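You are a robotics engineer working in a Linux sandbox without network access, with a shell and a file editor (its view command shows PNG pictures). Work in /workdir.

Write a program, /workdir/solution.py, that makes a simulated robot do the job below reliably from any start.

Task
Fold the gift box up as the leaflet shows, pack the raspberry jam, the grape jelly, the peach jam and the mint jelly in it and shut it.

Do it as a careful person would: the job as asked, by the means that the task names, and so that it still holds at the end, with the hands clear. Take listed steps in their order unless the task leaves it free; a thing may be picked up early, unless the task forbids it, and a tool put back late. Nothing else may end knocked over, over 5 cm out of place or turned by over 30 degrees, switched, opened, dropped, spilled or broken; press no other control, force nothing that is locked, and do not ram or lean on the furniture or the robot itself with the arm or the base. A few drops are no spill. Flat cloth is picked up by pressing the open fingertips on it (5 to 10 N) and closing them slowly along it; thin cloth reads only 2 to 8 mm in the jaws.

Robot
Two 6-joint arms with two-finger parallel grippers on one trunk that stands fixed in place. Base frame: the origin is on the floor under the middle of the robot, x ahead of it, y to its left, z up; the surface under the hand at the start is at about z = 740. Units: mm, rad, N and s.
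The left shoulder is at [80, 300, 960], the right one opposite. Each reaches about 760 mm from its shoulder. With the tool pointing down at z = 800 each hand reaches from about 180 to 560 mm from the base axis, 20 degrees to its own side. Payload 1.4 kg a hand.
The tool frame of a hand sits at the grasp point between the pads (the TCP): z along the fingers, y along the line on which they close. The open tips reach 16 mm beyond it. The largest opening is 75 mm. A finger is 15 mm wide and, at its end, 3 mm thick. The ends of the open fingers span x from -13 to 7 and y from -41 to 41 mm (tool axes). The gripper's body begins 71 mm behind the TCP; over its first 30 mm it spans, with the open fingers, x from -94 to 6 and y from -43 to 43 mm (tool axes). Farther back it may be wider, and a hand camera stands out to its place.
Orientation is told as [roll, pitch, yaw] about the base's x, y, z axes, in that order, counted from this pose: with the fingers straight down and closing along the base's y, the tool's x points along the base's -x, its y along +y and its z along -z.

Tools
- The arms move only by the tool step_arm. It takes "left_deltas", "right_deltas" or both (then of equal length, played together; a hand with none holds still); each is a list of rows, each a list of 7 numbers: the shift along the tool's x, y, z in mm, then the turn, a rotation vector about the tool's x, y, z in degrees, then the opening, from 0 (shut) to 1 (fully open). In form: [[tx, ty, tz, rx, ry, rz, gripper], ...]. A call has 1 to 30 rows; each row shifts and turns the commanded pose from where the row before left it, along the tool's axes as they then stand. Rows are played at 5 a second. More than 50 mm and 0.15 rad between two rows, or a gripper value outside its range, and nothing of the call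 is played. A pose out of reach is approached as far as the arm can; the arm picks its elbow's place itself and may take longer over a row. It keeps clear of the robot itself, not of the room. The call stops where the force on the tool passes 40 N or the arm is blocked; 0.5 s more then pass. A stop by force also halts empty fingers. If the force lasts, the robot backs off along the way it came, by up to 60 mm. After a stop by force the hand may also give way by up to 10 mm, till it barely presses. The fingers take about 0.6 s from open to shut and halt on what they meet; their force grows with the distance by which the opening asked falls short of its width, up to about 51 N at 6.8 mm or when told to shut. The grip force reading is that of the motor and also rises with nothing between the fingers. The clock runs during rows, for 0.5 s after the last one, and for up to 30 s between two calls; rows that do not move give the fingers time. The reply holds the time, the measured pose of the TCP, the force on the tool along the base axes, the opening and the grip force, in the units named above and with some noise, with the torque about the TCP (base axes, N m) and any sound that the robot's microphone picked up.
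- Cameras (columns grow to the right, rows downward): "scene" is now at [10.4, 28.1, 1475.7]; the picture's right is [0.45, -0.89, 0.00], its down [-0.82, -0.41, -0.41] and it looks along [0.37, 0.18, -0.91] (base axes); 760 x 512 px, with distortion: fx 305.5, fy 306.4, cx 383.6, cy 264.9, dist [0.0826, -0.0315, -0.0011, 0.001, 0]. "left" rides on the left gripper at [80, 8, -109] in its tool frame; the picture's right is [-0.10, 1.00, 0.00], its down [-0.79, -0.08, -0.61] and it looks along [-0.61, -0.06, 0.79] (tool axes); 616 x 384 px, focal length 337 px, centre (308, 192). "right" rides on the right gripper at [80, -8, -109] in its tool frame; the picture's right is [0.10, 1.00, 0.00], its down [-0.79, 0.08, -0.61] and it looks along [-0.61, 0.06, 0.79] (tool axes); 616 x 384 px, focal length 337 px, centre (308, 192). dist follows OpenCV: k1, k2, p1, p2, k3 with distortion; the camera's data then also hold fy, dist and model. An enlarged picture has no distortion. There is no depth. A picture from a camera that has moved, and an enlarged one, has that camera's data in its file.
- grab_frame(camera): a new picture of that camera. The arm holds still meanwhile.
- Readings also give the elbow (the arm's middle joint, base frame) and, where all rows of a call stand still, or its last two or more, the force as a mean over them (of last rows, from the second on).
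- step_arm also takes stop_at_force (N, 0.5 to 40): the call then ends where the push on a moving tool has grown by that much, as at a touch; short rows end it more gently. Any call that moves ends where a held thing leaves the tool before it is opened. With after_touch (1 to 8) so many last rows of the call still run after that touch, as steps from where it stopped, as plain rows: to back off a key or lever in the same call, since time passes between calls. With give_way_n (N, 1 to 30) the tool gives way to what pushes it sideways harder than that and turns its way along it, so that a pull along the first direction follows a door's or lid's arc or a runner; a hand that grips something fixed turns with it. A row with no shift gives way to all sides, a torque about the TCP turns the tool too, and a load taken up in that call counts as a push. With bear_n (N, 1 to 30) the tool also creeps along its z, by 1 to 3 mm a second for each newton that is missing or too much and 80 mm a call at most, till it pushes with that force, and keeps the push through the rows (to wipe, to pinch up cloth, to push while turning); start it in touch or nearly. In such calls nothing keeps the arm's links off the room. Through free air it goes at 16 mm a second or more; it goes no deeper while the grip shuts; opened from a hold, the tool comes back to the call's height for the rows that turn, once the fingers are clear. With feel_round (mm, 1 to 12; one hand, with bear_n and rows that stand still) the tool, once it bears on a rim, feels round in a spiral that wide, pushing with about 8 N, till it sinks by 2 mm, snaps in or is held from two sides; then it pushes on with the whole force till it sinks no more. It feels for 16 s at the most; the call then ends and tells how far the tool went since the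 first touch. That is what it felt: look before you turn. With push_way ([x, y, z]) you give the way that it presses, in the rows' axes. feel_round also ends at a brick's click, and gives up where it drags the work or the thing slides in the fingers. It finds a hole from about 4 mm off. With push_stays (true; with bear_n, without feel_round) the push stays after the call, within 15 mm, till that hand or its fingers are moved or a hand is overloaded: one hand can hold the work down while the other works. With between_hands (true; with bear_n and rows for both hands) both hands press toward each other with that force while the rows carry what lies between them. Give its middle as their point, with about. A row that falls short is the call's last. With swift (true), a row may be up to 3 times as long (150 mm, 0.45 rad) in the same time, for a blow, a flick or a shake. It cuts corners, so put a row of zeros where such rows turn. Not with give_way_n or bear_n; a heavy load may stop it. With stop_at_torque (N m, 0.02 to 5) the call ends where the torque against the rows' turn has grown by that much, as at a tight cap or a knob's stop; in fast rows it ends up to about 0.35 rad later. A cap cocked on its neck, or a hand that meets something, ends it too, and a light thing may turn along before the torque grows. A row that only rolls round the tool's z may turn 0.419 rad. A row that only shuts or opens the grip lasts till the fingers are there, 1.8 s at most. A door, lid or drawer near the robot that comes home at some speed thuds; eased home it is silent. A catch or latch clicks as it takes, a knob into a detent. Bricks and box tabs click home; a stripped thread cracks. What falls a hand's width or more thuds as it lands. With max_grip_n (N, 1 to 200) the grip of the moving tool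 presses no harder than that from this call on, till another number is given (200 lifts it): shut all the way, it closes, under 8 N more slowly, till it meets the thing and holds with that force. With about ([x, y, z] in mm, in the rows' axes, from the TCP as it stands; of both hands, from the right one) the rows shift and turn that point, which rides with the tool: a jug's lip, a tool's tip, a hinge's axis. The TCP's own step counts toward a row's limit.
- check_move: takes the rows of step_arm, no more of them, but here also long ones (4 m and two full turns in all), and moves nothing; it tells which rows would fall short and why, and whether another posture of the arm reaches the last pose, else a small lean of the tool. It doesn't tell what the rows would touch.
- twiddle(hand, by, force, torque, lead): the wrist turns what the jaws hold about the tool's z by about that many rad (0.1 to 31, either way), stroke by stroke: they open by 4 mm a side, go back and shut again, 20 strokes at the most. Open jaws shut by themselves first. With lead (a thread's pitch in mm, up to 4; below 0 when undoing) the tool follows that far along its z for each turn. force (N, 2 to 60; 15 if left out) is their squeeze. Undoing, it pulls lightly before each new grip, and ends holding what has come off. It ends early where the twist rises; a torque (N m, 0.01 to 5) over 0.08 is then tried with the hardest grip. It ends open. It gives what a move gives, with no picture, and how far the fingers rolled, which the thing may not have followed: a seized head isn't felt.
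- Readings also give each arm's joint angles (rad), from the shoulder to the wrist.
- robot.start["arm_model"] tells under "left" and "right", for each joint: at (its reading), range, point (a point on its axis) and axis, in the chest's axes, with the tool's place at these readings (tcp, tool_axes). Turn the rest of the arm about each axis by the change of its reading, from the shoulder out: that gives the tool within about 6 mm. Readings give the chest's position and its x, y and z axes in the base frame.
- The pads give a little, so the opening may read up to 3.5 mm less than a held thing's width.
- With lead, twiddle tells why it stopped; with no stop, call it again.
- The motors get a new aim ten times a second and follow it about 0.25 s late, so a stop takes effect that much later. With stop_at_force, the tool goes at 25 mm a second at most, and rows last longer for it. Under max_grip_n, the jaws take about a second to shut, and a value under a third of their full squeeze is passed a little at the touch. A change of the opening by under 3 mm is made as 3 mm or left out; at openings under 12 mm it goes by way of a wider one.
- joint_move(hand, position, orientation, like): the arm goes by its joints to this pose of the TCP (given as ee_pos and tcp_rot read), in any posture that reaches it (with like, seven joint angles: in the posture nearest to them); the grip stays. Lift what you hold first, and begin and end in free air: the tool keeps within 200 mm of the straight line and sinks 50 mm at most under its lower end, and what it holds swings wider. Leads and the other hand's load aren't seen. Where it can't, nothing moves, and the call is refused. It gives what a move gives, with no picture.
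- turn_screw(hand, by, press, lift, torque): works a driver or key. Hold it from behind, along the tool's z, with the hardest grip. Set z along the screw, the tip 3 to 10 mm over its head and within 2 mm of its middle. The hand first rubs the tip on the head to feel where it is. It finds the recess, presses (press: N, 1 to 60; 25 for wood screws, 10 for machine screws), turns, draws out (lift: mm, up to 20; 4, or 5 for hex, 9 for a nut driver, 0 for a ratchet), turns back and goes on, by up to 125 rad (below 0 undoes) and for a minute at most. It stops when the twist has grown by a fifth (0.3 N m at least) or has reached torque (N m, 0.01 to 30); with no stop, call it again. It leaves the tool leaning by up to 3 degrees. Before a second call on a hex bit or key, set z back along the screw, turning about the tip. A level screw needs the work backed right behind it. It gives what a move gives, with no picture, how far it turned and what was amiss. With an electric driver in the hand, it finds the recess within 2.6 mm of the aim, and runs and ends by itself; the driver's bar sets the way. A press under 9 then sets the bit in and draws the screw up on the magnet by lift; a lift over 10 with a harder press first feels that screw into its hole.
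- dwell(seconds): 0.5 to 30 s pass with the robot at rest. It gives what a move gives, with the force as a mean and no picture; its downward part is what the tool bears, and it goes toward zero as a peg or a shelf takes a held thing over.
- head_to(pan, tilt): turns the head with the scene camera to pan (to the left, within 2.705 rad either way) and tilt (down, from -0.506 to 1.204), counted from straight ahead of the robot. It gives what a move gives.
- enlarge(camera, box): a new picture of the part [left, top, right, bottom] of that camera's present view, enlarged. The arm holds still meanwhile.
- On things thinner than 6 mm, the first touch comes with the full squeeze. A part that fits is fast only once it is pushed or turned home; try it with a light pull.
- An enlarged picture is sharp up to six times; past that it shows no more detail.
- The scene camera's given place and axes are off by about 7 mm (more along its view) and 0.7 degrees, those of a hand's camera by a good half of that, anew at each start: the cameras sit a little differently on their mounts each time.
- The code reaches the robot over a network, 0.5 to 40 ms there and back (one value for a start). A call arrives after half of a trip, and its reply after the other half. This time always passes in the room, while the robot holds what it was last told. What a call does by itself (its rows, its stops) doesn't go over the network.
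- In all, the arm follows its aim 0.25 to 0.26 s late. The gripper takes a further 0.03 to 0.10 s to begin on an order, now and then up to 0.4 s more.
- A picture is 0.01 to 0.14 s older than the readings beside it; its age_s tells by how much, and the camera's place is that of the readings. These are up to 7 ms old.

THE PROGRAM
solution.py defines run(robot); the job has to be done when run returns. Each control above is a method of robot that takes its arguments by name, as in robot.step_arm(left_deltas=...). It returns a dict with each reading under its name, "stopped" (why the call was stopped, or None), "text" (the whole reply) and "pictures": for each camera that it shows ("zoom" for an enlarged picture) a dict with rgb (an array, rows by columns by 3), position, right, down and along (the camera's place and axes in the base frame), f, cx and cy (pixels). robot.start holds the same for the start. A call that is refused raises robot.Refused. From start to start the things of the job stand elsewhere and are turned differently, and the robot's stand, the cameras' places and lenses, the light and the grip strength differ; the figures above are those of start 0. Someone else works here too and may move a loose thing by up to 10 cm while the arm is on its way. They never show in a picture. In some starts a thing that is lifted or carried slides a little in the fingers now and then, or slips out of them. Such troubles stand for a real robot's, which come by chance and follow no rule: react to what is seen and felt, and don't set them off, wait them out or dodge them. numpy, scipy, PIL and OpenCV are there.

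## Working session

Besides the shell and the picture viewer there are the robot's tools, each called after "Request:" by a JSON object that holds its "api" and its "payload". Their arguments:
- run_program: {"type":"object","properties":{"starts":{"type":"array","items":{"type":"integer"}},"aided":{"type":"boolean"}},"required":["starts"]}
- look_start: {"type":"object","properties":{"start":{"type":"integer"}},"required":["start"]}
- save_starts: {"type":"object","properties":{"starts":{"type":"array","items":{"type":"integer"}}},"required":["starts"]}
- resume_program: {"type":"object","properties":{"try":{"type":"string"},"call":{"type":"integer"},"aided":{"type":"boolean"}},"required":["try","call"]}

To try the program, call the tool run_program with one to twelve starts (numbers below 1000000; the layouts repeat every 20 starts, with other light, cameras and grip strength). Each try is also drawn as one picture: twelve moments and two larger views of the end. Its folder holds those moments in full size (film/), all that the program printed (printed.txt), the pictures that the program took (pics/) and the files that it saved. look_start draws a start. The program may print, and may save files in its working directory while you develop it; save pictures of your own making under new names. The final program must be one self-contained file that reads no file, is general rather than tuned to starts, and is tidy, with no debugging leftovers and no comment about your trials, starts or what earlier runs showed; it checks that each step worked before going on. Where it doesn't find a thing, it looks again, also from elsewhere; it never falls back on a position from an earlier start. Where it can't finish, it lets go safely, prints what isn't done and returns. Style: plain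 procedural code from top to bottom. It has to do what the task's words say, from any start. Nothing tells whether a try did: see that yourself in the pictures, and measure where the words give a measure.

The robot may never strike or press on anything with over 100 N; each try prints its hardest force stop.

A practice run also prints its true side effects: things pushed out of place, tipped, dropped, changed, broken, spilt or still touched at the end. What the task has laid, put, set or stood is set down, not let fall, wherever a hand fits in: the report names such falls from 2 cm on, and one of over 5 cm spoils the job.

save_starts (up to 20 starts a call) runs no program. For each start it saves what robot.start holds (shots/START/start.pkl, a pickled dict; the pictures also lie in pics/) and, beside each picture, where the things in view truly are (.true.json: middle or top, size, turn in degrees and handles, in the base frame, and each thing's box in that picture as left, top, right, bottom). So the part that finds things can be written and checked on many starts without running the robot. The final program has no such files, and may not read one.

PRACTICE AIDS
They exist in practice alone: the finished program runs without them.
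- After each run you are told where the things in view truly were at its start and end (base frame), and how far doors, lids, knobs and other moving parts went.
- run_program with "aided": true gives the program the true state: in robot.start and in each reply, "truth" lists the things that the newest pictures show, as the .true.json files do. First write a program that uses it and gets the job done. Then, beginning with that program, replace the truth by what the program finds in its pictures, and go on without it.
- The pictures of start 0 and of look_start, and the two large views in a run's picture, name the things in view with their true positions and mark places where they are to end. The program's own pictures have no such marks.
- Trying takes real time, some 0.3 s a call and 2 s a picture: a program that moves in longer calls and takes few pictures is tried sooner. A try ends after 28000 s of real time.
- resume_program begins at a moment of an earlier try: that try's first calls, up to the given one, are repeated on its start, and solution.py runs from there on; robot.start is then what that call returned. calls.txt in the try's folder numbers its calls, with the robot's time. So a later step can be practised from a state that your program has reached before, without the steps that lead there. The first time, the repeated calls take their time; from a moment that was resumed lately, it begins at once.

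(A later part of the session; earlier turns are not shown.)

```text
truly, at the start (base frame, mm): gift box middle [373.0, -78.0, 741.0], turned -110.0 degrees; raspberry jam middle [591.0, 128.0, 761.0], turned -79.0 degrees; gift box inside top [377.0, -79.0, 743.0], turned -110.0 degrees; grape jelly middle [482.0, 219.0, 761.0], turned 138.0 degrees; peach jam middle [539.0, -353.0, 761.0], turned 23.0 degrees; mint jelly middle [360.0, -374.0, 761.0], turned 57.0 degrees; gift box right outer wall middle [320.0, -224.0, 741.0], turned to -0.0 degrees (shut 90.0, open 0.0); gift box left front ear middle [352.0, 76.0, 741.0], turned to -0.0 degrees (shut 90.0, open 0.0); gift box right wall top middle [307.0, -258.0, 741.0], turned to -0.0 degrees (shut 90.0, open 0.0); gift box right inner wall middle [295.0, -291.0, 741.0], turned to -0.0 degrees (shut 90.0, open 0.0); gift box right front ear middle [258.0, -183.0, 741.0], turned to -0.0 degrees (shut 90.0, open 0.0); gift box right back ear middle [394.0, -232.0, 741.0], turned to 0.0 degrees (shut 90.0, open 0.0); gift box left outer wall middle [426.0, 69.0, 741.0], turned to -0.0 degrees (shut 90.0, open 0.0); gift box left wall top middle [439.0, 102.0, 741.0], turned to -0.0 degrees (shut 90.0, open 0.0); gift box left inner wall middle [451.0, 135.0, 741.0], turned to -0.0 degrees (shut 90.0, open 0.0); gift box front wall middle [304.0, -53.0, 741.0], turned to -0.0 degrees (shut 90.0, open 0.0)
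truly, at the end (base frame, mm): gift box middle [394.0, 8.0, 741.0], turned -88.0 degrees; gift box left wall top middle [389.0, 128.0, 806.0], turned to 93.9 degrees (shut 90.0, open 0.0); gift box left front ear middle [365.0, 127.0, 772.0], turned to 89.3 degrees (shut 90.0, open 0.0); gift box left outer wall middle [388.0, 131.0, 774.0], turned to 89.6 degrees (shut 90.0, open 0.0); gift box right wall top middle [399.0, -112.0, 806.0], turned to 92.7 degrees (shut 90.0, open 0.0); gift box right front ear middle [375.0, -113.0, 772.0], turned to 89.3 degrees (shut 90.0, open 0.0); gift box left inner wall middle [389.0, 124.0, 774.0], turned to 85.4 degrees (shut 90.0, open 0.0); gift box left lid wing middle [392.0, 119.0, 782.0], turned to 92.3 degrees (shut 90.0, open 0.0); gift box right outer wall middle [399.0, -116.0, 774.0], turned to 89.6 degrees (shut 90.0, open 0.0); gift box right inner wall middle [399.0, -108.0, 775.0], turned to 86.6 degrees (shut 90.0, open 0.0); gift box right lid wing middle [401.0, -103.0, 782.0], turned to 93.1 degrees (shut 90.0, open 0.0)
truly, parts that move: gift box right outer wall turns from 90 (shut) to 0 (open) degrees: -0 at the start, -0 to 90.4 on the way, 89.6 at the end; gift box left front ear turns from 90 (shut) to 0 (open) degrees: -0 at the start, -0.2 to 146.3 on the way, 89.3 at the end; gift box right wall top turns from 90 (shut) to 0 (open) degrees: -0 at the start, -0 to 99.9 on the way, 92.7 at the end; gift box right inner wall turns from 90 (shut) to 0 (open) degrees: -0 at the start, -0 to 110 on the way, 86.6 at the end; gift box right front ear turns from 90 (shut) to 0 (open) degrees: -0 at the start, -0.2 to 144 on the way, 89.3 at the end; gift box right back ear turns from 90 (shut) to 0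 (open) degrees: 0 at the start, -1.1 to 140 on the way, 89.3 at the end; gift box left outer wall turns from 90 (shut) to 0 (open) degrees: -0 at the start, -0 to 90.4 on the way, 89.6 at the end; gift box left wall top turns from 90 (shut) to 0 (open) degrees: -0 at the start, -0.3 to 100 on the way, 93.9 at the end
The box is folded, packed and shut.

start 204: the program ran to its end; ended at 824 s after 555 calls; force stops 1, the hardest at 40 N; side effects: none; picture: runs/078_start204/film.png
truly, at the start (base frame, mm): gift box middle [347.0, -50.0, 741.0], turned -102.0 degrees; raspberry jam middle [652.0, 272.0, 761.0], turned 135.0 degrees; gift box inside top [351.0, -51.0, 743.0], turned -102.0 degrees; grape jelly middle [526.0, 228.0, 761.0], turned 71.0 degrees; peach jam middle [519.0, -267.0, 761.0], turned 33.0 degrees; mint jelly middle [439.0, -284.0, 761.0], turned 109.0 degrees; gift box right front ear middle [247.0, -169.0, 741.0], turned to -0.0 degrees (shut 90.0, open 0.0); gift box right outer wall middle [314.0, -202.0, 741.0], turned to -0.0 degrees (shut 90.0, open 0.0); gift box front wall middle [275.0, -34.0, 741.0], turned to -0.0 degrees (shut 90.0, open 0.0); gift box right back ear middle [388.0, -200.0, 741.0], turned to 0.0 degrees (shut 90.0, open 0.0); gift box right wall top middle [306.0, -237.0, 741.0], turned to -0.0 degrees (shut 90.0, open 0.0); gift box back wall middle [420.0, -66.0, 741.0], turned to -0.0 degrees (shut 90.0, open 0.0); gift box right inner wall middle [299.0, -272.0, 741.0], turned to -0.0 degrees (shut 90.0, open 0.0); gift box right lid wing middle [460.0, -213.0, 741.0], turned to 0.0 degrees (shut 90.0, open 0.0); gift box lid middle [490.0, -81.0, 741.0], turned to -0.0 degrees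 (shut 90.0, open 0.0); gift box left front ear middle [306.0, 100.0, 741.0], turned to -0.0 degrees (shut 90.0, open 0.0)
truly, at the end (base frame, mm): gift box middle [399.0, 9.0, 741.0], turned -89.0 degrees; gift box left wall top middle [396.0, 129.0, 806.0], turned to 91.5 degrees (shut 90.0, open 0.0); gift box left front ear middle [372.0, 129.0, 772.0], turned to 89.3 degrees (shut 90.0, open 0.0); gift box left outer wall middle [396.0, 133.0, 774.0], turned to 89.6 degrees (shut 90.0, open 0.0); gift box left inner wall middle [396.0, 126.0, 775.0], turned to 87.8 degrees (shut 90.0, open 0.0); gift box left lid wing middle [399.0, 121.0, 782.0], turned to 91.6 degrees (shut 90.0, open 0.0); gift box right wall top middle [401.0, -111.0, 806.0], turned to 93.9 degrees (shut 90.0, open 0.0); gift box right front ear middle [377.0, -111.0, 772.0], turned to 89.3 degrees (shut 90.0, open 0.0); gift box right outer wall middle [402.0, -114.0, 774.0], turned to 89.6 degrees (shut 90.0, open 0.0); gift box right inner wall middle [401.0, -107.0, 774.0], turned to 85.4 degrees (shut 90.0, open 0.0); gift box right lid wing middle [404.0, -101.0, 782.0], turned to 93.6 degrees (shut 90.0, open 0.0)
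truly, parts that move: gift box right front ear turns from 90 (shut) to 0 (open) degrees: -0 at the start, -0 to 143.3 on the way, 89.3 at the end; gift box right outer wall turns from 90 (shut) to 0 (open) degrees: -0 at the start, -0.1 to 90.4 on the way, 89.6 at the end; gift box front wall turns from 90 (shut) to 0 (open) degrees: -0 at the start, -0 to 130.5 on the way, 89.2 at the end; gift box right back ear turns from 90 (shut) to 0 (open) degrees: 0 at the start, -1.1 to 142.2 on the way, 89.3 at the end; gift box right wall top turns from 90 (shut) to 0 (open) degrees: -0 at the start, -0 to 99.9 on the way, 93.9 at the end; gift box back wall turns from 90 (shut) to 0 (open) degrees: -0 at the start, -0 to 138 on the way, 91.2 at the end; gift box right inner wall turns from 90 (shut) to 0 (open) degrees: -0 at the start, -0 to 110.4 on the way, 85.4 at the end; gift box right lid wing turns from 90 (shut) to 0 (open) degrees: 0 at the start, 0 to 161.9 on the way, 93.6 at the end
The box is folded, packed and shut.

start 205: the program ran to its end; ended at 880 s after 580 calls; force stops 1, the hardest at 40 N; side effects: none; picture: runs/078_start205/film.png
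truly, at the start (base frame, mm): gift box middle [297.0, -25.0, 741.0], turned -98.0 degrees; raspberry jam middle [268.0, 458.0, 761.0], turned 55.0 degrees; gift box inside top [301.0, -25.0, 743.0], turned -98.0 degrees; grape jelly middle [505.0, 234.0, 761.0], turned -112.0 degrees; peach jam middle [289.0, -346.0, 761.0], turned -87.0 degrees; mint jelly middle [463.0, -201.0, 761.0], turned -110.0 degrees; gift box right outer wall middle [276.0, -179.0, 741.0], turned to -0.0 degrees (shut 90.0, open 0.0); gift box right back ear middle [350.0, -171.0, 741.0], turned to 0.0 degrees (shut 90.0, open 0.0); gift box right wall top middle [271.0, -215.0, 741.0], turned to -0.0 degrees (shut 90.0, open 0.0); gift box right front ear middle [207.0, -151.0, 741.0], turned to -0.0 degrees (shut 90.0, open 0.0); gift box back wall middle [371.0, -35.0, 741.0], turned to -0.0 degrees (shut 90.0, open 0.0); gift box right lid wing middle [422.0, -178.0, 741.0], turned to 0.0 degrees (shut 90.0, open 0.0); gift box right inner wall middle [266.0, -249.0, 741.0], turned to -0.0 degrees (shut 90.0, open 0.0); gift box front wall middle [224.0, -14.0, 741.0], turned to -0.0 degrees (shut 90.0, open 0.0); gift box lid middle [442.0, -45.0, 741.0], turned to -0.0 degrees (shut 90.0, open 0.0); gift box tuck flap middle [510.0, -54.0, 741.0], turned to -0.0 degrees (shut 90.0, open 0.0)
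truly, at the end (base frame, mm): gift box middle [389.0, 13.0, 741.0], turned -89.0 degrees; gift box left wall top middle [387.0, 133.0, 806.0], turned to 93.8 degrees (shut 90.0, open 0.0); gift box left front ear middle [363.0, 133.0, 772.0], turned to 89.3 degrees (shut 90.0, open 0.0); gift box left outer wall middle [387.0, 137.0, 774.0], turned to 89.6 degrees (shut 90.0, open 0.0); gift box right wall top middle [392.0, -107.0, 807.0], turned to 89.9 degrees (shut 90.0, open 0.0); gift box left inner wall middle [387.0, 130.0, 774.0], turned to 85.6 degrees (shut 90.0, open 0.0); gift box left lid wing middle [390.0, 124.0, 782.0], turned to 92.8 degrees (shut 90.0, open 0.0); gift box right front ear middle [368.0, -107.0, 772.0], turned to 89.3 degrees (shut 90.0, open 0.0); gift box right outer wall middle [392.0, -110.0, 774.0], turned to 89.6 degrees (shut 90.0, open 0.0); gift box right inner wall middle [392.0, -103.0, 775.0], turned to 89.5 degrees (shut 90.0, open 0.0); gift box right lid wing middle [394.0, -98.0, 782.0], turned to 92.7 degrees (shut 90.0, open 0.0)
truly, parts that move: gift box right outer wall turns from 90 (shut) to 0 (open) degrees: -0 at the start, -0.2 to 90.4 on the way, 89.6 at the end; gift box right back ear turns from 90 (shut) to 0 (open) degrees: 0 at the start, -1.1 to 147.6 on the way, 89.3 at the end; gift box right wall top turns from 90 (shut) to 0 (open) degrees: -0 at the start, -0 to 99.7 on the way, 89.9 at the end; gift box right front ear turns from 90 (shut) to 0 (open) degrees: -0 at the start, -7.1 to 146.8 on the way, 89.3 at the end; gift box back wall turns from 90 (shut) to 0 (open) degrees: -0 at the start, -0 to 137.3 on the way, 91.2 at the end; gift box right lid wing turns from 90 (shut) to 0 (open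) degrees: 0 at the start, 0 to 160.1 on the way, 92.7 at the end; gift box right inner wall turns from 90 (shut) to 0 (open) degrees: -0 at the start, -0 to 110.5 on the way, 89.5 at the end; gift box front wall turns from 90 (shut) to 0 (open) degrees: -0 at the start, -0 to 131.4 on the way, 89.2 at the end
The box is folded, packed and shut.

start 206: the program ran to its end; ended at 848 s after 550 calls; force stops 1, the hardest at 40 N; side effects: none; picture: runs/078_start206/film.png
truly, at the start (base frame, mm): gift box middle [290.0, -7.0, 741.0], turned -73.0 degrees; raspberry jam middle [471.0, 367.0, 761.0], turned 112.0 degrees; gift box inside top [294.0, -6.0, 743.0], turned -73.0 degrees; grape jelly middle [318.0, 366.0, 761.0], turned 137.0 degrees; peach jam middle [308.0, -328.0, 761.0], turned -141.0 degrees; mint jelly middle [514.0, -288.0, 761.0], turned 169.0 degrees; gift box right wall top middle [346.0, -190.0, 741.0], turned to -0.0 degrees (shut 90.0, open 0.0); gift box right outer wall middle [336.0, -156.0, 741.0], turned to -0.0 degrees (shut 90.0, open 0.0); gift box right inner wall middle [357.0, -224.0, 741.0], turned to -0.0 degrees (shut 90.0, open 0.0); gift box right back ear middle [400.0, -117.0, 741.0], turned to 0.0 degrees (shut 90.0, open 0.0); gift box right front ear middle [262.0, -160.0, 741.0], turned to -0.0 degrees (shut 90.0, open 0.0); gift box left back ear middle [319.0, 146.0, 741.0], turned to 0.0 degrees (shut 90.0, open 0.0); gift box right lid wing middle [468.0, -93.0, 741.0], turned to 0.0 degrees (shut 90.0, open 0.0); gift box left outer wall middle [245.0, 142.0, 741.0], turned to -0.0 degrees (shut 90.0, open 0.0); gift box left wall top middle [234.0, 177.0, 741.0], turned to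 -0.0 degrees (shut 90.0, open 0.0); gift box left lid wing middle [389.0, 165.0, 741.0], turned to 0.0 degrees (shut 90.0, open 0.0)
truly, at the end (base frame, mm): gift box middle [398.0, -3.0, 741.0], turned -90.0 degrees; gift box right wall top middle [398.0, -123.0, 806.0], turned to 90.8 degrees (shut 90.0, open 0.0); gift box right front ear middle [374.0, -123.0, 772.0], turned to 89.3 degrees (shut 90.0, open 0.0); gift box left wall top middle [397.0, 117.0, 806.0], turned to 90.7 degrees (shut 90.0, open 0.0); gift box right outer wall middle [398.0, -127.0, 774.0], turned to 89.6 degrees (shut 90.0, open 0.0); gift box left front ear middle [373.0, 117.0, 772.0], turned to 89.3 degrees (shut 90.0, open 0.0); gift box right inner wall middle [398.0, -120.0, 775.0], turned to 88.6 degrees (shut 90.0, open 0.0); gift box left outer wall middle [397.0, 120.0, 774.0], turned to 89.6 degrees (shut 90.0, open 0.0); gift box right lid wing middle [401.0, -114.0, 782.0], turned to 92.5 degrees (shut 90.0, open 0.0); gift box left inner wall middle [397.0, 113.0, 775.0], turned to 88.6 degrees (shut 90.0, open 0.0); gift box left lid wing middle [400.0, 108.0, 782.0], turned to 92.7 degrees (shut 90.0, open 0.0)
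truly, parts that move: gift box right wall top turns from 90 (shut) to 0 (open) degrees: -0 at the start, -0 to 99.9 on the way, 90.8 at the end; gift box right outer wall turns from 90 (shut) to 0 (open) degrees: -0 at the start, -0 to 90.4 on the way, 89.6 at the end; gift box right inner wall turns from 90 (shut) to 0 (open) degrees: -0 at the start, -0 to 110.9 on the way, 88.6 at the end; gift box right back ear turns from 90 (shut) to 0 (open) degrees: 0 at the start, -1.1 to 140.1 on the way, 89.3 at the end; gift box right front ear turns from 90 (shut) to 0 (open) degrees: -0 at the start, -0 to 144.7 on the way, 89.3 at the end; gift box left back ear turns from 90 (shut) to 0 (open) degrees: 0 at the start, -4.3 to 149.1 on the way, 89.3 at the end; gift box right lid wing turns from 90 (shut) to 0 (open) degrees: 0 at the start, 0 to 159.8 on the way, 92.5 at the end; gift box left outer wall turns from 90 (shut) to 0 (open) degrees: -0 at the start, -0 to 90.4 on the way, 89.6 at the end
The box is folded, packed and shut.

start 207: the program ran to its end; ended at 940 s after 633 calls; force stops 2, the hardest at 40 N; side effects: none; picture: runs/078_start207/film.png
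truly, at the start (base frame, mm): gift box middle [282.0, 65.0, 741.0], turned -102.0 degrees; raspberry jam middle [348.0, 387.0, 761.0], turned 171.0 degrees; gift box inside top [286.0, 64.0, 743.0], turned -102.0 degrees; grape jelly middle [305.0, 500.0, 761.0], turned 26.0 degrees; peach jam middle [377.0, -333.0, 761.0], turned 11.0 degrees; mint jelly middle [436.0, -209.0, 761.0], turned -59.0 degrees; gift box left inner wall middle [328.0, 287.0, 741.0], turned to -0.0 degrees (shut 90.0, open 0.0); gift box left wall top middle [321.0, 252.0, 741.0], turned to -0.0 degrees (shut 90.0, open 0.0); gift box right outer wall middle [251.0, -88.0, 741.0], turned to -0.0 degrees (shut 90.0, open 0.0); gift box right back ear middle [325.0, -85.0, 741.0], turned to 0.0 degrees (shut 90.0, open 0.0); gift box left outer wall middle [314.0, 217.0, 741.0], turned to -0.0 degrees (shut 90.0, open 0.0); gift box right wall top middle [243.0, -123.0, 741.0], turned to -0.0 degrees (shut 90.0, open 0.0); gift box right front ear middle [184.0, -56.0, 741.0], turned to -0.0 degrees (shut 90.0, open 0.0); gift box left front ear middle [239.0, 214.0, 741.0], turned to -0.0 degrees (shut 90.0, open 0.0); gift box right inner wall middle [236.0, -158.0, 741.0], turned to -0.0 degrees (shut 90.0, open 0.0); gift box left back ear middle [381.0, 185.0, 741.0], turned to 0.0 degrees (shut 90.0, open 0.0)
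truly, at the end (base frame, mm): gift box middle [395.0, 8.0, 741.0], turned -90.0 degrees; gift box left wall top middle [395.0, 128.0, 806.0], turned to 92.0 degrees (shut 90.0, open 0.0); gift box left front ear middle [371.0, 128.0, 772.0], turned to 89.3 degrees (shut 90.0, open 0.0); gift box left outer wall middle [395.0, 131.0, 774.0], turned to 89.6 degrees (shut 90.0, open 0.0); gift box left inner wall middle [395.0, 124.0, 775.0], turned to 87.4 degrees (shut 90.0, open 0.0); gift box left lid wing middle [398.0, 119.0, 782.0], turned to 92.3 degrees (shut 90.0, open 0.0); gift box right wall top middle [396.0, -112.0, 806.0], turned to 92.7 degrees (shut 90.0, open 0.0); gift box right front ear middle [372.0, -112.0, 772.0], turned to 89.3 degrees (shut 90.0, open 0.0); gift box right outer wall middle [396.0, -116.0, 774.0], turned to 89.6 degrees (shut 90.0, open 0.0); gift box right inner wall middle [396.0, -109.0, 775.0], turned to 86.7 degrees (shut 90.0, open 0.0); gift box right lid wing middle [398.0, -103.0, 782.0], turned to 94.1 degrees (shut 90.0, open 0.0)
truly, parts that move: gift box left inner wall turns from 90 (shut) to 0 (open) degrees: -0 at the start, -0 to 109.7 on the way, 87.4 at the end; gift box left wall top turns from 90 (shut) to 0 (open) degrees: -0 at the start, -0.2 to 99.8 on the way, 92 at the end; gift box right outer wall turns from 90 (shut) to 0 (open) degrees: -0 at the start, -0.1 to 90.4 on the way, 89.6 at the end; gift box right back ear turns from 90 (shut) to 0 (open) degrees: 0 at the start, -1.2 to 143.4 on the way, 89.3 at the end; gift box left outer wall turns from 90 (shut) to 0 (open) degrees: -0 at the start, -0 to 90.4 on the way, 89.6 at the end; gift box right wall top turns from 90 (shut) to 0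 (open) degrees: -0 at the start, -0 to 99.9 on the way, 92.7 at the end; gift box right front ear turns from 90 (shut) to 0 (open) degrees: -0 at the start, -0.1 to 144.7 on the way, 89.3 at the end; gift box left front ear turns from 90 (shut) to 0 (open) degrees: -0 at the start, -0.1 to 152 on the way, 89.3 at the end
The box is folded, packed and shut.

start 208: the program ran to its end; ended at 817 s after 533 calls; force stops 0; side effects: none; picture: runs/078_start208/film.png
truly, at the start (base frame, mm): gift box middle [343.0, -62.0, 741.0], turned -76.0 degrees; raspberry jam middle [305.0, 279.0, 761.0], turned 8.0 degrees; gift box inside top [347.0, -61.0, 743.0], turned -76.0 degrees; grape jelly middle [441.0, 187.0, 761.0], turned -73.0 degrees; peach jam middle [539.0, -402.0, 761.0], turned -155.0 degrees; mint jelly middle [440.0, -463.0, 761.0], turned -84.0 degrees; gift box left front ear middle [240.0, 54.0, 741.0], turned to -0.0 degrees (shut 90.0, open 0.0); gift box left outer wall middle [306.0, 89.0, 741.0], turned to -0.0 degrees (shut 90.0, open 0.0); gift box right front ear middle [306.0, -213.0, 741.0], turned to -0.0 degrees (shut 90.0, open 0.0); gift box right outer wall middle [380.0, -214.0, 741.0], turned to -0.0 degrees (shut 90.0, open 0.0); gift box left wall top middle [297.0, 124.0, 741.0], turned to -0.0 degrees (shut 90.0, open 0.0); gift box front wall middle [271.0, -80.0, 741.0], turned to -0.0 degrees (shut 90.0, open 0.0); gift box right wall top middle [389.0, -248.0, 741.0], turned to -0.0 degrees (shut 90.0, open 0.0); gift box left back ear middle [380.0, 89.0, 741.0], turned to 0.0 degrees (shut 90.0, open 0.0); gift box left inner wall middle [289.0, 158.0, 741.0], turned to -0.0 degrees (shut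 90.0, open 0.0); gift box right inner wall middle [397.0, -282.0, 741.0], turned to -0.0 degrees (shut 90.0, open 0.0)
truly, at the end (base frame, mm): gift box middle [392.0, -8.0, 741.0], turned -90.0 degrees; gift box right wall top middle [392.0, -128.0, 806.0], turned to 90.8 degrees (shut 90.0, open 0.0); gift box right front ear middle [368.0, -128.0, 772.0], turned to 89.3 degrees (shut 90.0, open 0.0); gift box left wall top middle [393.0, 112.0, 806.0], turned to 93.4 degrees (shut 90.0, open 0.0); gift box right outer wall middle [392.0, -131.0, 774.0], turned to 89.6 degrees (shut 90.0, open 0.0); gift box left front ear middle [369.0, 112.0, 772.0], turned to 89.3 degrees (shut 90.0, open 0.0); gift box right inner wall middle [392.0, -124.0, 775.0], turned to 88.6 degrees (shut 90.0, open 0.0); gift box right lid wing middle [395.0, -119.0, 782.0], turned to 92.4 degrees (shut 90.0, open 0.0); gift box left outer wall middle [393.0, 116.0, 774.0], turned to 89.6 degrees (shut 90.0, open 0.0); gift box left inner wall middle [393.0, 109.0, 774.0], turned to 86.0 degrees (shut 90.0, open 0.0); gift box left lid wing middle [396.0, 103.0, 782.0], turned to 93.5 degrees (shut 90.0, open 0.0)
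truly, parts that move: gift box left front ear turns from 90 (shut) to 0 (open) degrees: -0 at the start, -0.7 to 148.6 on the way, 89.3 at the end; gift box left outer wall turns from 90 (shut) to 0 (open) degrees: -0 at the start, -0 to 90.4 on the way, 89.6 at the end; gift box right front ear turns from 90 (shut) to 0 (open) degrees: -0 at the start, -0.7 to 146 on the way, 89.3 at the end; gift box right outer wall turns from 90 (shut) to 0 (open) degrees: -0 at the start, -0 to 90.4 on the way, 89.6 at the end; gift box left wall top turns from 90 (shut) to 0 (open) degrees: -0 at the start, -0.4 to 99.8 on the way, 93.4 at the end; gift box front wall turns from 90 (shut) to 0 (open) degrees: -0 at the start, -0 to 132.1 on the way, 89.2 at the end; gift box right wall top turns from 90 (shut) to 0 (open) degrees: -0 at the start, -0 to 100.1 on the way, 90.8 at the end; gift box left back ear turns from 90 (shut) to 0 (open) degrees: 0 at the start, -4.6 to 145.9 on the way, 89.3 at the end
The box is folded, packed and shut.

start 209: the program ran to its end; ended at 932 s after 613 calls; force stops 1, the hardest at 40 N; side effects: none; picture: runs/078_start209/film.png
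truly, at the start (base frame, mm): gift box middle [389.0, 67.0, 741.0], turned -74.0 degrees; raspberry jam middle [259.0, 283.0, 761.0], turned -52.0 degrees; gift box inside top [393.0, 68.0, 743.0], turned -74.0 degrees; grape jelly middle [449.0, 300.0, 761.0], turned 99.0 degrees; peach jam middle [538.0, -291.0, 761.0], turned 78.0 degrees; mint jelly middle [446.0, -301.0, 761.0], turned 61.0 degrees; gift box right front ear middle [357.0, -85.0, 741.0], turned to -0.0 degrees (shut 90.0, open 0.0); gift box right outer wall middle [431.0, -83.0, 741.0], turned to -0.0 degrees (shut 90.0, open 0.0); gift box left outer wall middle [347.0, 218.0, 741.0], turned to -0.0 degrees (shut 90.0, open 0.0); gift box left wall top middle [338.0, 252.0, 741.0], turned to -0.0 degrees (shut 90.0, open 0.0); gift box right wall top middle [441.0, -118.0, 741.0], turned to -0.0 degrees (shut 90.0, open 0.0); gift box left front ear middle [283.0, 181.0, 741.0], turned to -0.0 degrees (shut 90.0, open 0.0); gift box front wall middle [318.0, 47.0, 741.0], turned to -0.0 degrees (shut 90.0, open 0.0); gift box left inner wall middle [328.0, 286.0, 741.0], turned to -0.0 degrees (shut 90.0, open 0.0); gift box left back ear middle [422.0, 219.0, 741.0], turned to 0.0 degrees (shut 90.0, open 0.0); gift box right inner wall middle [450.0, -151.0, 741.0], turned to -0.0 degrees (shut 90.0, open 0.0)
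truly, at the end (base frame, mm): gift box middle [399.0, 5.0, 741.0], turned -91.0 degrees; gift box left wall top middle [401.0, 125.0, 806.0], turned to 91.9 degrees (shut 90.0, open 0.0); gift box left front ear middle [376.0, 126.0, 772.0], turned to 89.3 degrees (shut 90.0, open 0.0); gift box left outer wall middle [401.0, 129.0, 774.0], turned to 89.6 degrees (shut 90.0, open 0.0); gift box right wall top middle [398.0, -115.0, 806.0], turned to 93.0 degrees (shut 90.0, open 0.0); gift box left inner wall middle [400.0, 122.0, 775.0], turned to 87.5 degrees (shut 90.0, open 0.0); gift box right front ear middle [374.0, -115.0, 772.0], turned to 89.3 degrees (shut 90.0, open 0.0); gift box left lid wing middle [403.0, 115.0, 782.0], turned to 95.2 degrees (shut 90.0, open 0.0); gift box right outer wall middle [398.0, -118.0, 774.0], turned to 89.6 degrees (shut 90.0, open 0.0); gift box right inner wall middle [398.0, -111.0, 775.0], turned to 86.4 degrees (shut 90.0, open 0.0); gift box right lid wing middle [401.0, -106.0, 782.0], turned to 92.4 degrees (shut 90.0, open 0.0)
truly, parts that move: gift box right front ear turns from 90 (shut) to 0 (open) degrees: -0 at the start, -0.1 to 147.4 on the way, 89.3 at the end; gift box right outer wall turns from 90 (shut) to 0 (open) degrees: -0 at the start, -0.1 to 90.4 on the way, 89.6 at the end; gift box left outer wall turns from 90 (shut) to 0 (open) degrees: -0 at the start, -0 to 90.4 on the way, 89.6 at the end; gift box left wall top turns from 90 (shut) to 0 (open) degrees: -0 at the start, -0.2 to 99.8 on the way, 91.9 at the end; gift box right wall top turns from 90 (shut) to 0 (open) degrees: -0 at the start, -0 to 99.9 on the way, 93 at the end; gift box left front ear turns from 90 (shut) to 0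 (open) degrees: -0 at the start, -0 to 148.3 on the way, 89.3 at the end; gift box front wall turns from 90 (shut) to 0 (open) degrees: -0 at the start, -0 to 131.2 on the way, 89.2 at the end; gift box left inner wall turns from 90 (shut) to 0 (open) degrees: -0 at the start, -0 to 110.7 on the way, 87.5 at the end
The box is folded, packed and shut.

start 210: the program ran to its end; ended at 831 s after 542 calls; force stops 0; side effects: none; picture: runs/078_start210/film.png
truly, at the start (base frame, mm): gift box middle [286.0, 0.0, 741.0], turned -86.0 degrees; raspberry jam middle [462.0, 243.0, 761.0], turned -42.0 degrees; gift box inside top [290.0, 0.0, 743.0], turned -86.0 degrees; grape jelly middle [546.0, 226.0, 761.0], turned 122.0 degrees; mint jelly middle [379.0, -373.0, 761.0], turned -130.0 degrees; gift box right outer wall middle [297.0, -156.0, 741.0], turned to -0.0 degrees (shut 90.0, open 0.0); gift box right wall top middle [299.0, -192.0, 741.0], turned to -0.0 degrees (shut 90.0, open 0.0); gift box right back ear middle [367.0, -133.0, 741.0], turned to 0.0 degrees (shut 90.0, open 0.0); gift box right inner wall middle [301.0, -226.0, 741.0], turned to -0.0 degrees (shut 90.0, open 0.0); gift box right front ear middle [223.0, -143.0, 741.0], turned to -0.0 degrees (shut 90.0, open 0.0); gift box right lid wing middle [440.0, -125.0, 741.0], turned to 0.0 degrees (shut 90.0, open 0.0); gift box back wall middle [360.0, 5.0, 741.0], turned to -0.0 degrees (shut 90.0, open 0.0); gift box front wall middle [212.0, -5.0, 741.0], turned to -0.0 degrees (shut 90.0, open 0.0); gift box lid middle [432.0, 10.0, 741.0], turned to -0.0 degrees (shut 90.0, open 0.0); gift box left inner wall middle [270.0, 226.0, 741.0], turned to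 -0.0 degrees (shut 90.0, open 0.0); gift box tuck flap middle [501.0, 15.0, 741.0], turned to -0.0 degrees (shut 90.0, open 0.0)
truly, at the end (base frame, mm): gift box middle [395.0, 0.0, 741.0], turned -92.0 degrees; raspberry jam middle [406.0, 77.0, 764.0], turned -42.0 degrees; gift box inside top [399.0, 0.0, 743.0], turned -92.0 degrees; grape jelly middle [406.0, 34.0, 764.0], turned 121.0 degrees; peach jam middle [407.0, -17.0, 764.0], turned -61.0 degrees; mint jelly middle [400.0, -69.0, 764.0], turned -161.0 degrees; gift box left wall top middle [399.0, 120.0, 806.0], turned to 90.8 degrees (shut 90.0, open 0.0); gift box left lid wing middle [419.0, 109.0, 845.0], turned to 94.8 degrees (shut 90.0, open 0.0); gift box left front ear middle [375.0, 121.0, 772.0], turned to 89.3 degrees (shut 90.0, open 0.0); gift box left outer wall middle [399.0, 123.0, 774.0], turned to 89.6 degrees (shut 90.0, open 0.0); gift box right wall top middle [392.0, -120.0, 806.0], turned to 92.4 degrees (shut 90.0, open 0.0); gift box left inner wall middle [399.0, 116.0, 775.0], turned to 88.6 degrees (shut 90.0, open 0.0); gift box right lid wing middle [413.0, -111.0, 845.0], turned to 93.2 degrees (shut 90.0, open 0.0); gift box right outer wall middle [392.0, -124.0, 774.0], turned to 89.6 degrees (shut 90.0, open 0.0); gift box right inner wall middle [392.0, -116.0, 775.0], turned to 87.0 degrees (shut 90.0, open 0.0)
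truly, parts that move: gift box right outer wall turns from 90 (shut) to 0 (open) degrees: -0 at the start, -0 to 90.4 on the way, 89.6 at the end; gift box right wall top turns from 90 (shut) to 0 (open) degrees: -0 at the start, -0 to 100 on the way, 92.4 at the end; gift box right back ear turns from 90 (shut) to 0 (open) degrees: 0 at the start, -1.1 to 143.1 on the way, 89.3 at the end; gift box right inner wall turns from 90 (shut) to 0 (open) degrees: -0 at the start, -0 to 109.4 on the way, 87 at the end; gift box right front ear turns from 90 (shut) to 0 (open) degrees: -0 at the start, -0 to 144.3 on the way, 89.3 at the end; gift box right lid wing turns from 90 (shut) to 0 (open) degrees: 0 at the start, 0 to 162.1 on the way, 93.2 at the end; gift box back wall turns from 90 (shut) to 0 (open) degrees: -0 at the start, -0 to 137.8 on the way, 89.3 at the end; gift box front wall turns from 90 (shut) to 0 (open) degrees: -0 at the start, -0 to 130.3 on the way, 90 at the end
Stopped: couldn't bend the tuck flap
Not done: bend the lid's flaps; shut the lid

start 211: the program ran to its end; ended at 863 s after 560 calls; force stops 0; side effects: none; picture: runs/078_start211/film.png
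truly, at the start (base frame, mm): gift box middle [297.0, -20.0, 741.0], turned -98.0 degrees; raspberry jam middle [389.0, 228.0, 761.0], turned 102.0 degrees; gift box inside top [301.0, -20.0, 743.0], turned -98.0 degrees; grape jelly middle [523.0, 241.0, 761.0], turned 38.0 degrees; peach jam middle [276.0, -370.0, 761.0], turned -20.0 degrees; mint jelly middle [447.0, -240.0, 761.0], turned -94.0 degrees; gift box left outer wall middle [318.0, 135.0, 741.0], turned to -0.0 degrees (shut 90.0, open 0.0); gift box left wall top middle [323.0, 170.0, 741.0], turned to -0.0 degrees (shut 90.0, open 0.0); gift box left back ear middle [387.0, 107.0, 741.0], turned to 0.0 degrees (shut 90.0, open 0.0); gift box left front ear middle [244.0, 127.0, 741.0], turned to -0.0 degrees (shut 90.0, open 0.0); gift box left inner wall middle [328.0, 205.0, 741.0], turned to -0.0 degrees (shut 90.0, open 0.0); gift box back wall middle [371.0, -30.0, 741.0], turned to -0.0 degrees (shut 90.0, open 0.0); gift box front wall middle [224.0, -10.0, 741.0], turned to -0.0 degrees (shut 90.0, open 0.0); gift box left lid wing middle [459.0, 95.0, 741.0], turned to 0.0 degrees (shut 90.0, open 0.0); gift box right outer wall middle [277.0, -174.0, 741.0], turned to -0.0 degrees (shut 90.0, open 0.0); gift box right wall top middle [272.0, -210.0, 741.0], turned to -0.0 degrees (shut 90.0, open 0.0)
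truly, at the end (base frame, mm): gift box middle [399.0, 1.0, 741.0], turned -90.0 degrees; gift box left wall top middle [399.0, 121.0, 806.0], turned to 92.0 degrees (shut 90.0, open 0.0); gift box left front ear middle [375.0, 121.0, 772.0], turned to 89.3 degrees (shut 90.0, open 0.0); gift box right wall top middle [399.0, -120.0, 806.0], turned to 91.9 degrees (shut 90.0, open 0.0); gift box left outer wall middle [399.0, 124.0, 774.0], turned to 89.6 degrees (shut 90.0, open 0.0); gift box right front ear middle [375.0, -120.0, 772.0], turned to 89.3 degrees (shut 90.0, open 0.0); gift box left inner wall middle [399.0, 117.0, 775.0], turned to 87.3 degrees (shut 90.0, open 0.0); gift box left lid wing middle [402.0, 111.0, 782.0], turned to 93.4 degrees (shut 90.0, open 0.0); gift box right outer wall middle [399.0, -123.0, 774.0], turned to 89.6 degrees (shut 90.0, open 0.0); gift box right inner wall middle [399.0, -116.0, 775.0], turned to 87.5 degrees (shut 90.0, open 0.0); gift box right lid wing middle [402.0, -110.0, 782.0], turned to 93.0 degrees (shut 90.0, open 0.0)
truly, parts that move: gift box left outer wall turns from 90 (shut) to 0 (open) degrees: -0 at the start, -0 to 90.4 on the way, 89.6 at the end; gift box left wall top turns from 90 (shut) to 0 (open) degrees: -0 at the start, -0.3 to 99.7 on the way, 92 at the end; gift box left back ear turns from 90 (shut) to 0 (open) degrees: 0 at the start, -4.6 to 145.4 on the way, 89.3 at the end; gift box left front ear turns from 90 (shut) to 0 (open) degrees: -0 at the start, -1.3 to 149 on the way, 89.3 at the end; gift box left inner wall turns from 90 (shut) to 0 (open) degrees: -0 at the start, -0 to 110.1 on the way, 87.3 at the end; gift box back wall turns from 90 (shut) to 0 (open) degrees: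 -0 at the start, -0 to 137.8 on the way, 91.2 at the end; gift box front wall turns from 90 (shut) to 0 (open) degrees: -0 at the start, -0 to 122.1 on the way, 89.2 at the end; gift box left lid wing turns from 90 (shut) to 0 (open) degrees: 0 at the start, 0 to 161.9 on the way, 93.4 at the end
The box is folded, packed and shut.
```

```bash
cd /workdir; ls runs | tail -15; ls runs/078_start210 runs/078_start210/pics | head -120; cat runs/078_start210/printed.txt; tail -60 runs/078_start210/calls.txt | cut -c1-260
```

```text
077_start173
077_start176
077_start177
078_start200
078_start201
078_start202
078_start203
078_start204
078_start205
078_start206
078_start207
078_start208
078_start209
078_start210
078_start211
runs/078_start210:
calls.txt
film
film.png
pics
printed.txt
solution.py

runs/078_start210/pics:
000_left.json
000_left.png
000_right.json
000_right.png
000_scene.json
000_scene.png
003_scene.json
003_scene.png
004_zoom.json
004_zoom.png
006_scene.json
006_scene.png
007_zoom.json
007_zoom.png
008_zoom.json
008_zoom.png
010_left.json
010_left.png
013_left.json
013_left.png
015_left.json
015_left.png
017_left.json
017_left.png
020_left.json
020_left.png
023_right.json
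023_right.png
026_right.json
026_right.png
028_right.json
028_right.png
030_right.json
030_right.png
033_right.json
033_right.png
036_scene.json
036_scene.png
037_zoom.json
037_zoom.png
038_zoom.json
038_zoom.png
039_zoom.json
039_zoom.png
041_right.json
041_right.png
043_right.json
043_right.png
053_right.json
053_right.png
055_right.json
055_right.png
067_left.json
067_left.png
069_left.json
069_left.png
079_left.json
079_left.png
082_left.json
082_left.png
092_zoom.json
092_zoom.png
093_zoom.json
093_zoom.png
096_scene.json
096_scene.png
097_zoom.json
097_zoom.png
109_scene.json
109_scene.png
110_zoom.json
110_zoom.png
112_left.json
112_left.png
114_left.json
114_left.png
117_left.json
117_left.png
119_left.json
119_left.png
121_left.json
121_left.png
124_left.json
124_left.png
126_left.json
126_left.png
128_left.json
128_left.png
131_left.json
131_left.png
134_right.json
134_right.png
137_right.json
137_right.png
139_right.json
139_right.png
141_right.json
141_right.png
144_right.json
144_right.png
146_right.json
146_right.png
148_right.json
148_right.png
151_right.json
151_right.png
153_right.json
153_right.png
156_scene.json
156_scene.png
157_zoom.json
Stopped: couldn't bend the tuck flap
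Not done: bend the lid's flaps; shut the lid
483 724.4 s step_arm
484 725.6 s step_arm
485 729.2 s dwell
486 730.5 s step_arm
487 731.5 s step_arm
488 733.6 s step_arm
489 736.9 s step_arm
490 736.9 s enlarge
491 742.0 s step_arm
492 744.5 s step_arm
493 745.2 s step_arm
494 748.3 s step_arm
495 749.3 s step_arm
496 750.2 s step_arm
497 751.2 s step_arm
498 752.1 s step_arm
499 753.1 s step_arm
500 754.0 s step_arm
501 755.0 s step_arm
502 756.2 s step_arm
503 757.0 s step_arm
504 758.2 s step_arm
505 759.0 s step_arm
506 762.5 s dwell
507 763.9 s step_arm
508 765.0 s step_arm
509 767.0 s step_arm
510 770.0 s step_arm
511 770.0 s enlarge
512 776.5 s step_arm
513 779.3 s step_arm
514 780.2 s step_arm
515 781.6 s step_arm
516 782.7 s step_arm
517 783.9 s step_arm
518 785.0 s step_arm
519 785.8 s step_arm
520 786.8 s step_arm
521 787.7 s step_arm
522 788.6 s step_arm
523 790.1 s step_arm
524 792.6 s dwell
525 794.6 s step_arm
526 795.5 s step_arm
527 799.6 s step_arm
528 799.7 s enlarge
529 805.9 s step_arm
530 808.3 s step_arm
531 809.3 s step_arm
532 810.4 s step_arm
533 812.4 s step_arm
534 815.4 s step_arm
535 815.5 s enlarge
536 821.5 s step_arm
537 824.1 s step_arm
538 825.0 s step_arm
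539 826.2 s step_arm
540 828.2 s step_arm
541 831.3 s step_arm
542 831.3 s enlarge
```

```bash
cd /workdir; cat dev/c_5lid.py; cat dev/c_7main.py
```

```text
# ---------------------------------------------------------------- the lid

def flap_station(axes, name, angle, spot, lid=0, slack=0):
    """The front fingertip on a spot of one of the lid's flaps, and the other finger behind the lid."""
    frames = panel_frames({"back": 90, "lid": lid, name: angle})
    tip = carry(frames[name], [*spot, 0])
    depth = carry(inverse(frames["lid"]), tip)[2] / abs(frames["lid"][:3, 2] @ axes[:, 1])
    gap = min(depth + slack, FULL_GAP)
    point = pad_end(-np.sign(axes[0, 1]), gap, 3)
    return to(at(axes, tip, point), gap, point=point)


def tuck_station(hand, tuck, slack, reach, lid, tilt=0):
    side = SIDE[hand]
    axes = rot_y(-tilt) @ tool_axes(-90 * side, -30 * side)
    return flap_station(axes, "tuck", tuck, (185.8 + reach, 10 * side), lid, slack)


def wing_station(hand, wing, slack):
    side = SIDE[hand]
    return flap_station(tool_axes(-90 * side, -62 * side), hand + " wing", wing, (149, side * 154), 0, slack)


def tuck_grip(hand, y, lean, tuck=0, lid=0, pitch=None, gap=CARD):
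    """The pose that has the back fingertip on the tuck flap, with the fingers along the flap unless a pitch is given."""
    side = SIDE[hand]
    spot = carry(panel_frames({"back": 90, "lid": lid, "tuck": tuck})["tuck"], [185.8 + 39, y * side, 0])
    axes = rot_y(-(lid + tuck if pitch is None else pitch)) @ tool_axes(-90 * side, -lean * side)
    return at(axes, spot, pad_end(side, gap))


def hold_tuck(hand, y, lean):
    """Pinch the upright tuck flap and press the box to the table by it."""
    grip = tuck_grip(hand, y, lean)
    fly({hand: backed(grip, 40)}, 60)
    go(hand, to(grip, pace=15), to(gap=0), max_grip_n=200)
    if gap_now(hand) < 0.8:
        raise Trouble("the fingers missed the tuck flap")
    go(hand, to(grip, push=[0, 0, -10]))
    st(hand, "tuck held")


def fold_wing(hand):
    """With the box held by the other hand, sweep a wing forward and squeeze it toward the lid."""
    holder = other(hand)
    hold_tuck(holder, 20, 28)
    first = wing_station(hand, -40, FULL_GAP).frame
    fly({hand: backed(first, 45)}, FULL_GAP)
    go(hand, first)
    snap("wing", (60, 70), (20, 120 * SIDE[hand]))
    steps = [(angle, FULL_GAP) for angle in (-10, 15, 40, 68, 95)] + [(118, 20), (125, 2), (140, 0), (150, 0), (157, 0)]
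    follow(hand, [wing_station(hand, *step) for step in steps])
    wait(3)
    last = wing_station(hand, 85, FULL_GAP)
    go(hand, wing_station(hand, 135, 0), wing_station(hand, 115, 15), last, pace=15)
    go(hand, backed(last.frame, 50))
    S.angles[hand + " wing"] = 92
    grip = tool_now(holder, True)
    go(holder, grip, to(gap=50), backed(grip, 45))


def fold_tuck():
    """Bend the tuck flap forward in a pinch, and then on with the back fingertip."""
    hand, y, lean = "left", -55, 40

    def station(tuck, pitch, gap, push=None):
        return to(tuck_grip(hand, y, lean, tuck, 3, pitch, gap), gap, push, pad_end(SIDE[hand], gap))

    hold_tuck(hand, y, lean)
    snap("tuck", (60, 60), (20, 60))
    for tuck in (20, 40, 58, 72):
        go(hand, to(tuck_grip(hand, y, lean, tuck, 3), push=[1.5, 0, -8]), pace=12)
        st(hand, "rot")
    for step in ((76, 74, 13), (86, 70, 18), (96, 66, 24), (106, 64, 30), (116, 64, 36)):
        go(hand, station(*step, [2.5, 0, -8]), pace=8)
        st(hand, "on", pad_end(SIDE[hand], step[2]))
    wait(2)
    go(hand, station(95, 64, 36), station(75, 64, 36), station(58, 60, 36), pace=12)
    go(hand, backed(station(58, 60, 36).frame, 45))
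    S.angles["tuck"] = 60


def lid_station(hand, lid, tilt, gap, force):
    """The back fingertip on the lid."""
    side = SIDE[hand]
    point = pad_end(side, gap, 3)
    spot = carry(panel_frames({"back": 90, "lid": lid})["lid"], [106.2 + 58, 10 * side, 0])
    return to(at(rot_y(-tilt) @ tool_axes(-90 * side, -30 * side), spot, point), gap, [-0.15 * force, 0, -force], point)


def lead_tuck_in(hand):
    """Squeeze the tuck flap toward the lid and bring both down, so that the flap goes in behind the front wall."""
    start = max(S.angles.get("lid", 0), 2)
    first = tuck_station(hand, S.angles["tuck"] - 10, FULL_GAP, 46, start, 0.55 * start)
    fly({hand: backed(first.frame, 40)}, FULL_GAP)
    go(hand, first)
    snap("lid", (60, 60), (0, -80))
    follow(hand, [tuck_station(hand, *step, start + 2, 0.55 * start)
                  for step in ((75, FULL_GAP, 46), (98, FULL_GAP, 44), (114, 12, 41), (120, 0, 38 - start / 6))], most=30)
    follow(hand, [tuck_station(hand, 120, 0, 38 - lid / 6, lid, 0.55 * lid) for lid in (12, 16, 22, 30, 38, 45, 51, 57, 62)
                  if lid > start + 4], most=30)


def shut_lid():
    hand, lid = "left", S.angles.get("lid", 0)
    if lid < 52:
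        lead_tuck_in(hand)
        steps = [(67, 24, 30, 6), (73, 11, 31, 7), (79, 0, 33, 8)]
    else:
        first = lid_station(hand, lid - 10, -8, 38, 0).frame
        fly({hand: raised(first, 40)}, 38)
        go(hand, first)
        steps = [(angle, -8, 38, 8) for angle in (67, 73, 79) if angle > lid]
    for step in steps + [(85, -8, 38, 10), (90, -10, 40, 14)]:
        go(hand, lid_station(hand, *step), pace=8)
        st(hand, "home", pad_end(SIDE[hand], step[2], 3))
    wait(8)
    lift_off(hand)
    S.angles.update(lid=90, tuck=90)


def look_at_lid():
    """From above, a lid that is ajar looks much like a shut one, so a hand's camera looks from the side too."""
    expected = {name: S.angles.get(name, 0) for name in ("lid", "tuck")}
    look(*expected)
    fly({"left": at(tool_axes(-90, -25), (10, 250, 55))}, FULL_GAP)
    S.angles.update(expected)
    picture = hand_picture("left")
    guess = (S.box, dict(S.angles))  # dev
    seen = fit_box(picture, tuple(expected))[1]
    S.angles.update({name: seen[name] for name in expected})
    log_look(picture, guess, tuple(expected))  # dev
    park("left")


# ---------------------------------------------------------------- the job

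def achieve(what, done, action, check, tries=3):
    """Act and look at the result till it is as it should be."""
    for attempt in range(tries + 1):
        if done():
            return
        if attempt == tries:
            raise Trouble("couldn't " + what)
        log("=====", what, attempt)
        try:
            action()
            park(*HANDS)
        except Trouble as reason:
            log("TROUBLE", str(reason)[:120])
            let_go()
        check()
        save_state(what.replace(" ", "_") + str(attempt))


def placed(goal, distance, angle):
    return max(apart(S.box, goal) / np.array([distance, angle])) < 1


def within(name, low, high):
    return low < S.angles.get(name, 0) < high


def centre_box():
    goal = standing_goal()
    achieve("slide the box into reach", lambda: placed(goal, 13, 4), lambda: slide_box(goal), look)


def make_room():
    calibrate(VIEWS[:5])
    goal = flat_goal()

    def clear_table():
        if S.lying:
            stand_up(goal)
        else:
            for name in jars_in_the_way(goal):
                stand_aside(name, goal)

    find_jars()
    achieve("stand the jars aside", lambda: not (S.lying or jars_in_the_way(goal)), clear_table, find_jars, 7)
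    find_blank()
    achieve("slide the blank into reach", lambda: placed(goal, 18, 4.5) and room_astride(S.box) > 6,
            lambda: drag_blank(goal), find_blank, 4)
    calibrate(VIEWS)
    save_state("cal")


def raise_walls():
    achieve("raise the front wall", lambda: within("front", 62, 105), fold_front_wall, lambda: look("front"), 9)
    goal = flat_goal()
    achieve("slide the blank straight", lambda: placed(goal, 18, 4), lambda: slide_box(goal), look)
    achieve("raise the back wall", lambda: within("back", 62, 105), fold_back_wall, lambda: look("back"))


def turn_ears_in():
    for hand in HANDS[::-1]:
        centre_box()
        achieve("turn the " + hand + " ears in", lambda: not open_ears(hand), lambda: fold_ears(hand),
                lambda: look(hand + " front ear", hand + " back ear"))


def lock_side(hand):
    parts = [hand + " outer", hand + " top", hand + " inner"]

    def stands():
        return within(parts[0], 80, 100)

    def clicked():
        return stands() and "click" in S.heard

    def roll_and_press():
        if not clicked():
            centre_box()
            roll_side(hand)
            look(*parts)
        if stands():
            press_rim(hand)
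            S.pressed = True

    S.heard, S.pressed = "", False
    achieve("lock the " + hand + " side wall", lambda: clicked() and S.pressed, roll_and_press, lambda: look(*parts), 5)


def roll_sides():
    for hand in HANDS[::-1]:
        lock_side(hand)
    S.locked = dict.fromkeys(["front"] + [hand + part for hand in HANDS for part in (" front ear", " outer")], 90)
    centre_box()
    achieve("set the back wall upright", lambda: within("back", 85, 95), lock_back_wall, lambda: look("back"))
    S.locked.update(dict.fromkeys(["back", "left back ear", "right back ear"], 90))


def pack_jars():
    def pack_next():
        name = next(name for name in FLAVOURS if name not in S.packed)
        if S.lying:
            stand_up(S.box)
        elif name in S.jars:
            centre_box()
            pack_jar(name)
        else:
            take_out(name)

    def check():
        look()
        check_packed()
        find_jars()

    find_jars()
    achieve("pack all the jars", lambda: len(S.packed) == len(FLAVOURS), pack_next, check, 20)


def bend_flaps():
    for hand in HANDS:
        centre_box()
        achieve("bend the " + hand + " wing", lambda: within(hand + " wing", 82, 110), lambda: fold_wing(hand),
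                lambda: look(hand + " wing"))
    centre_box()
    achieve("bend the tuck flap", lambda: within("tuck", 28, 130), fold_tuck, lambda: look("tuck"))


def shut_box():
    centre_box()
    achieve("shut the lid", lambda: within("lid", 87, 140) and within("tuck", 78, 130), shut_lid, look_at_lid, 5)


STEPS = [("find the box and the jars", survey), ("make room to work", make_room), ("raise the front and back walls", raise_walls),
         ("turn the ears in", turn_ears_in), ("roll the side walls over", roll_sides), ("pack the jars", pack_jars),
         ("bend the lid's flaps", bend_flaps), ("shut the lid", shut_box)]


def work_through(steps):
    for index, (_, step) in enumerate(steps):
        try:
            step()
        except (Trouble, S.robot.Refused) as reason:
            let_go()
            print("Stopped:", reason)
            print("Not done:", "; ".join(name for name, _ in steps[index:]))
            return
    print("The box is folded, packed and shut.")
```

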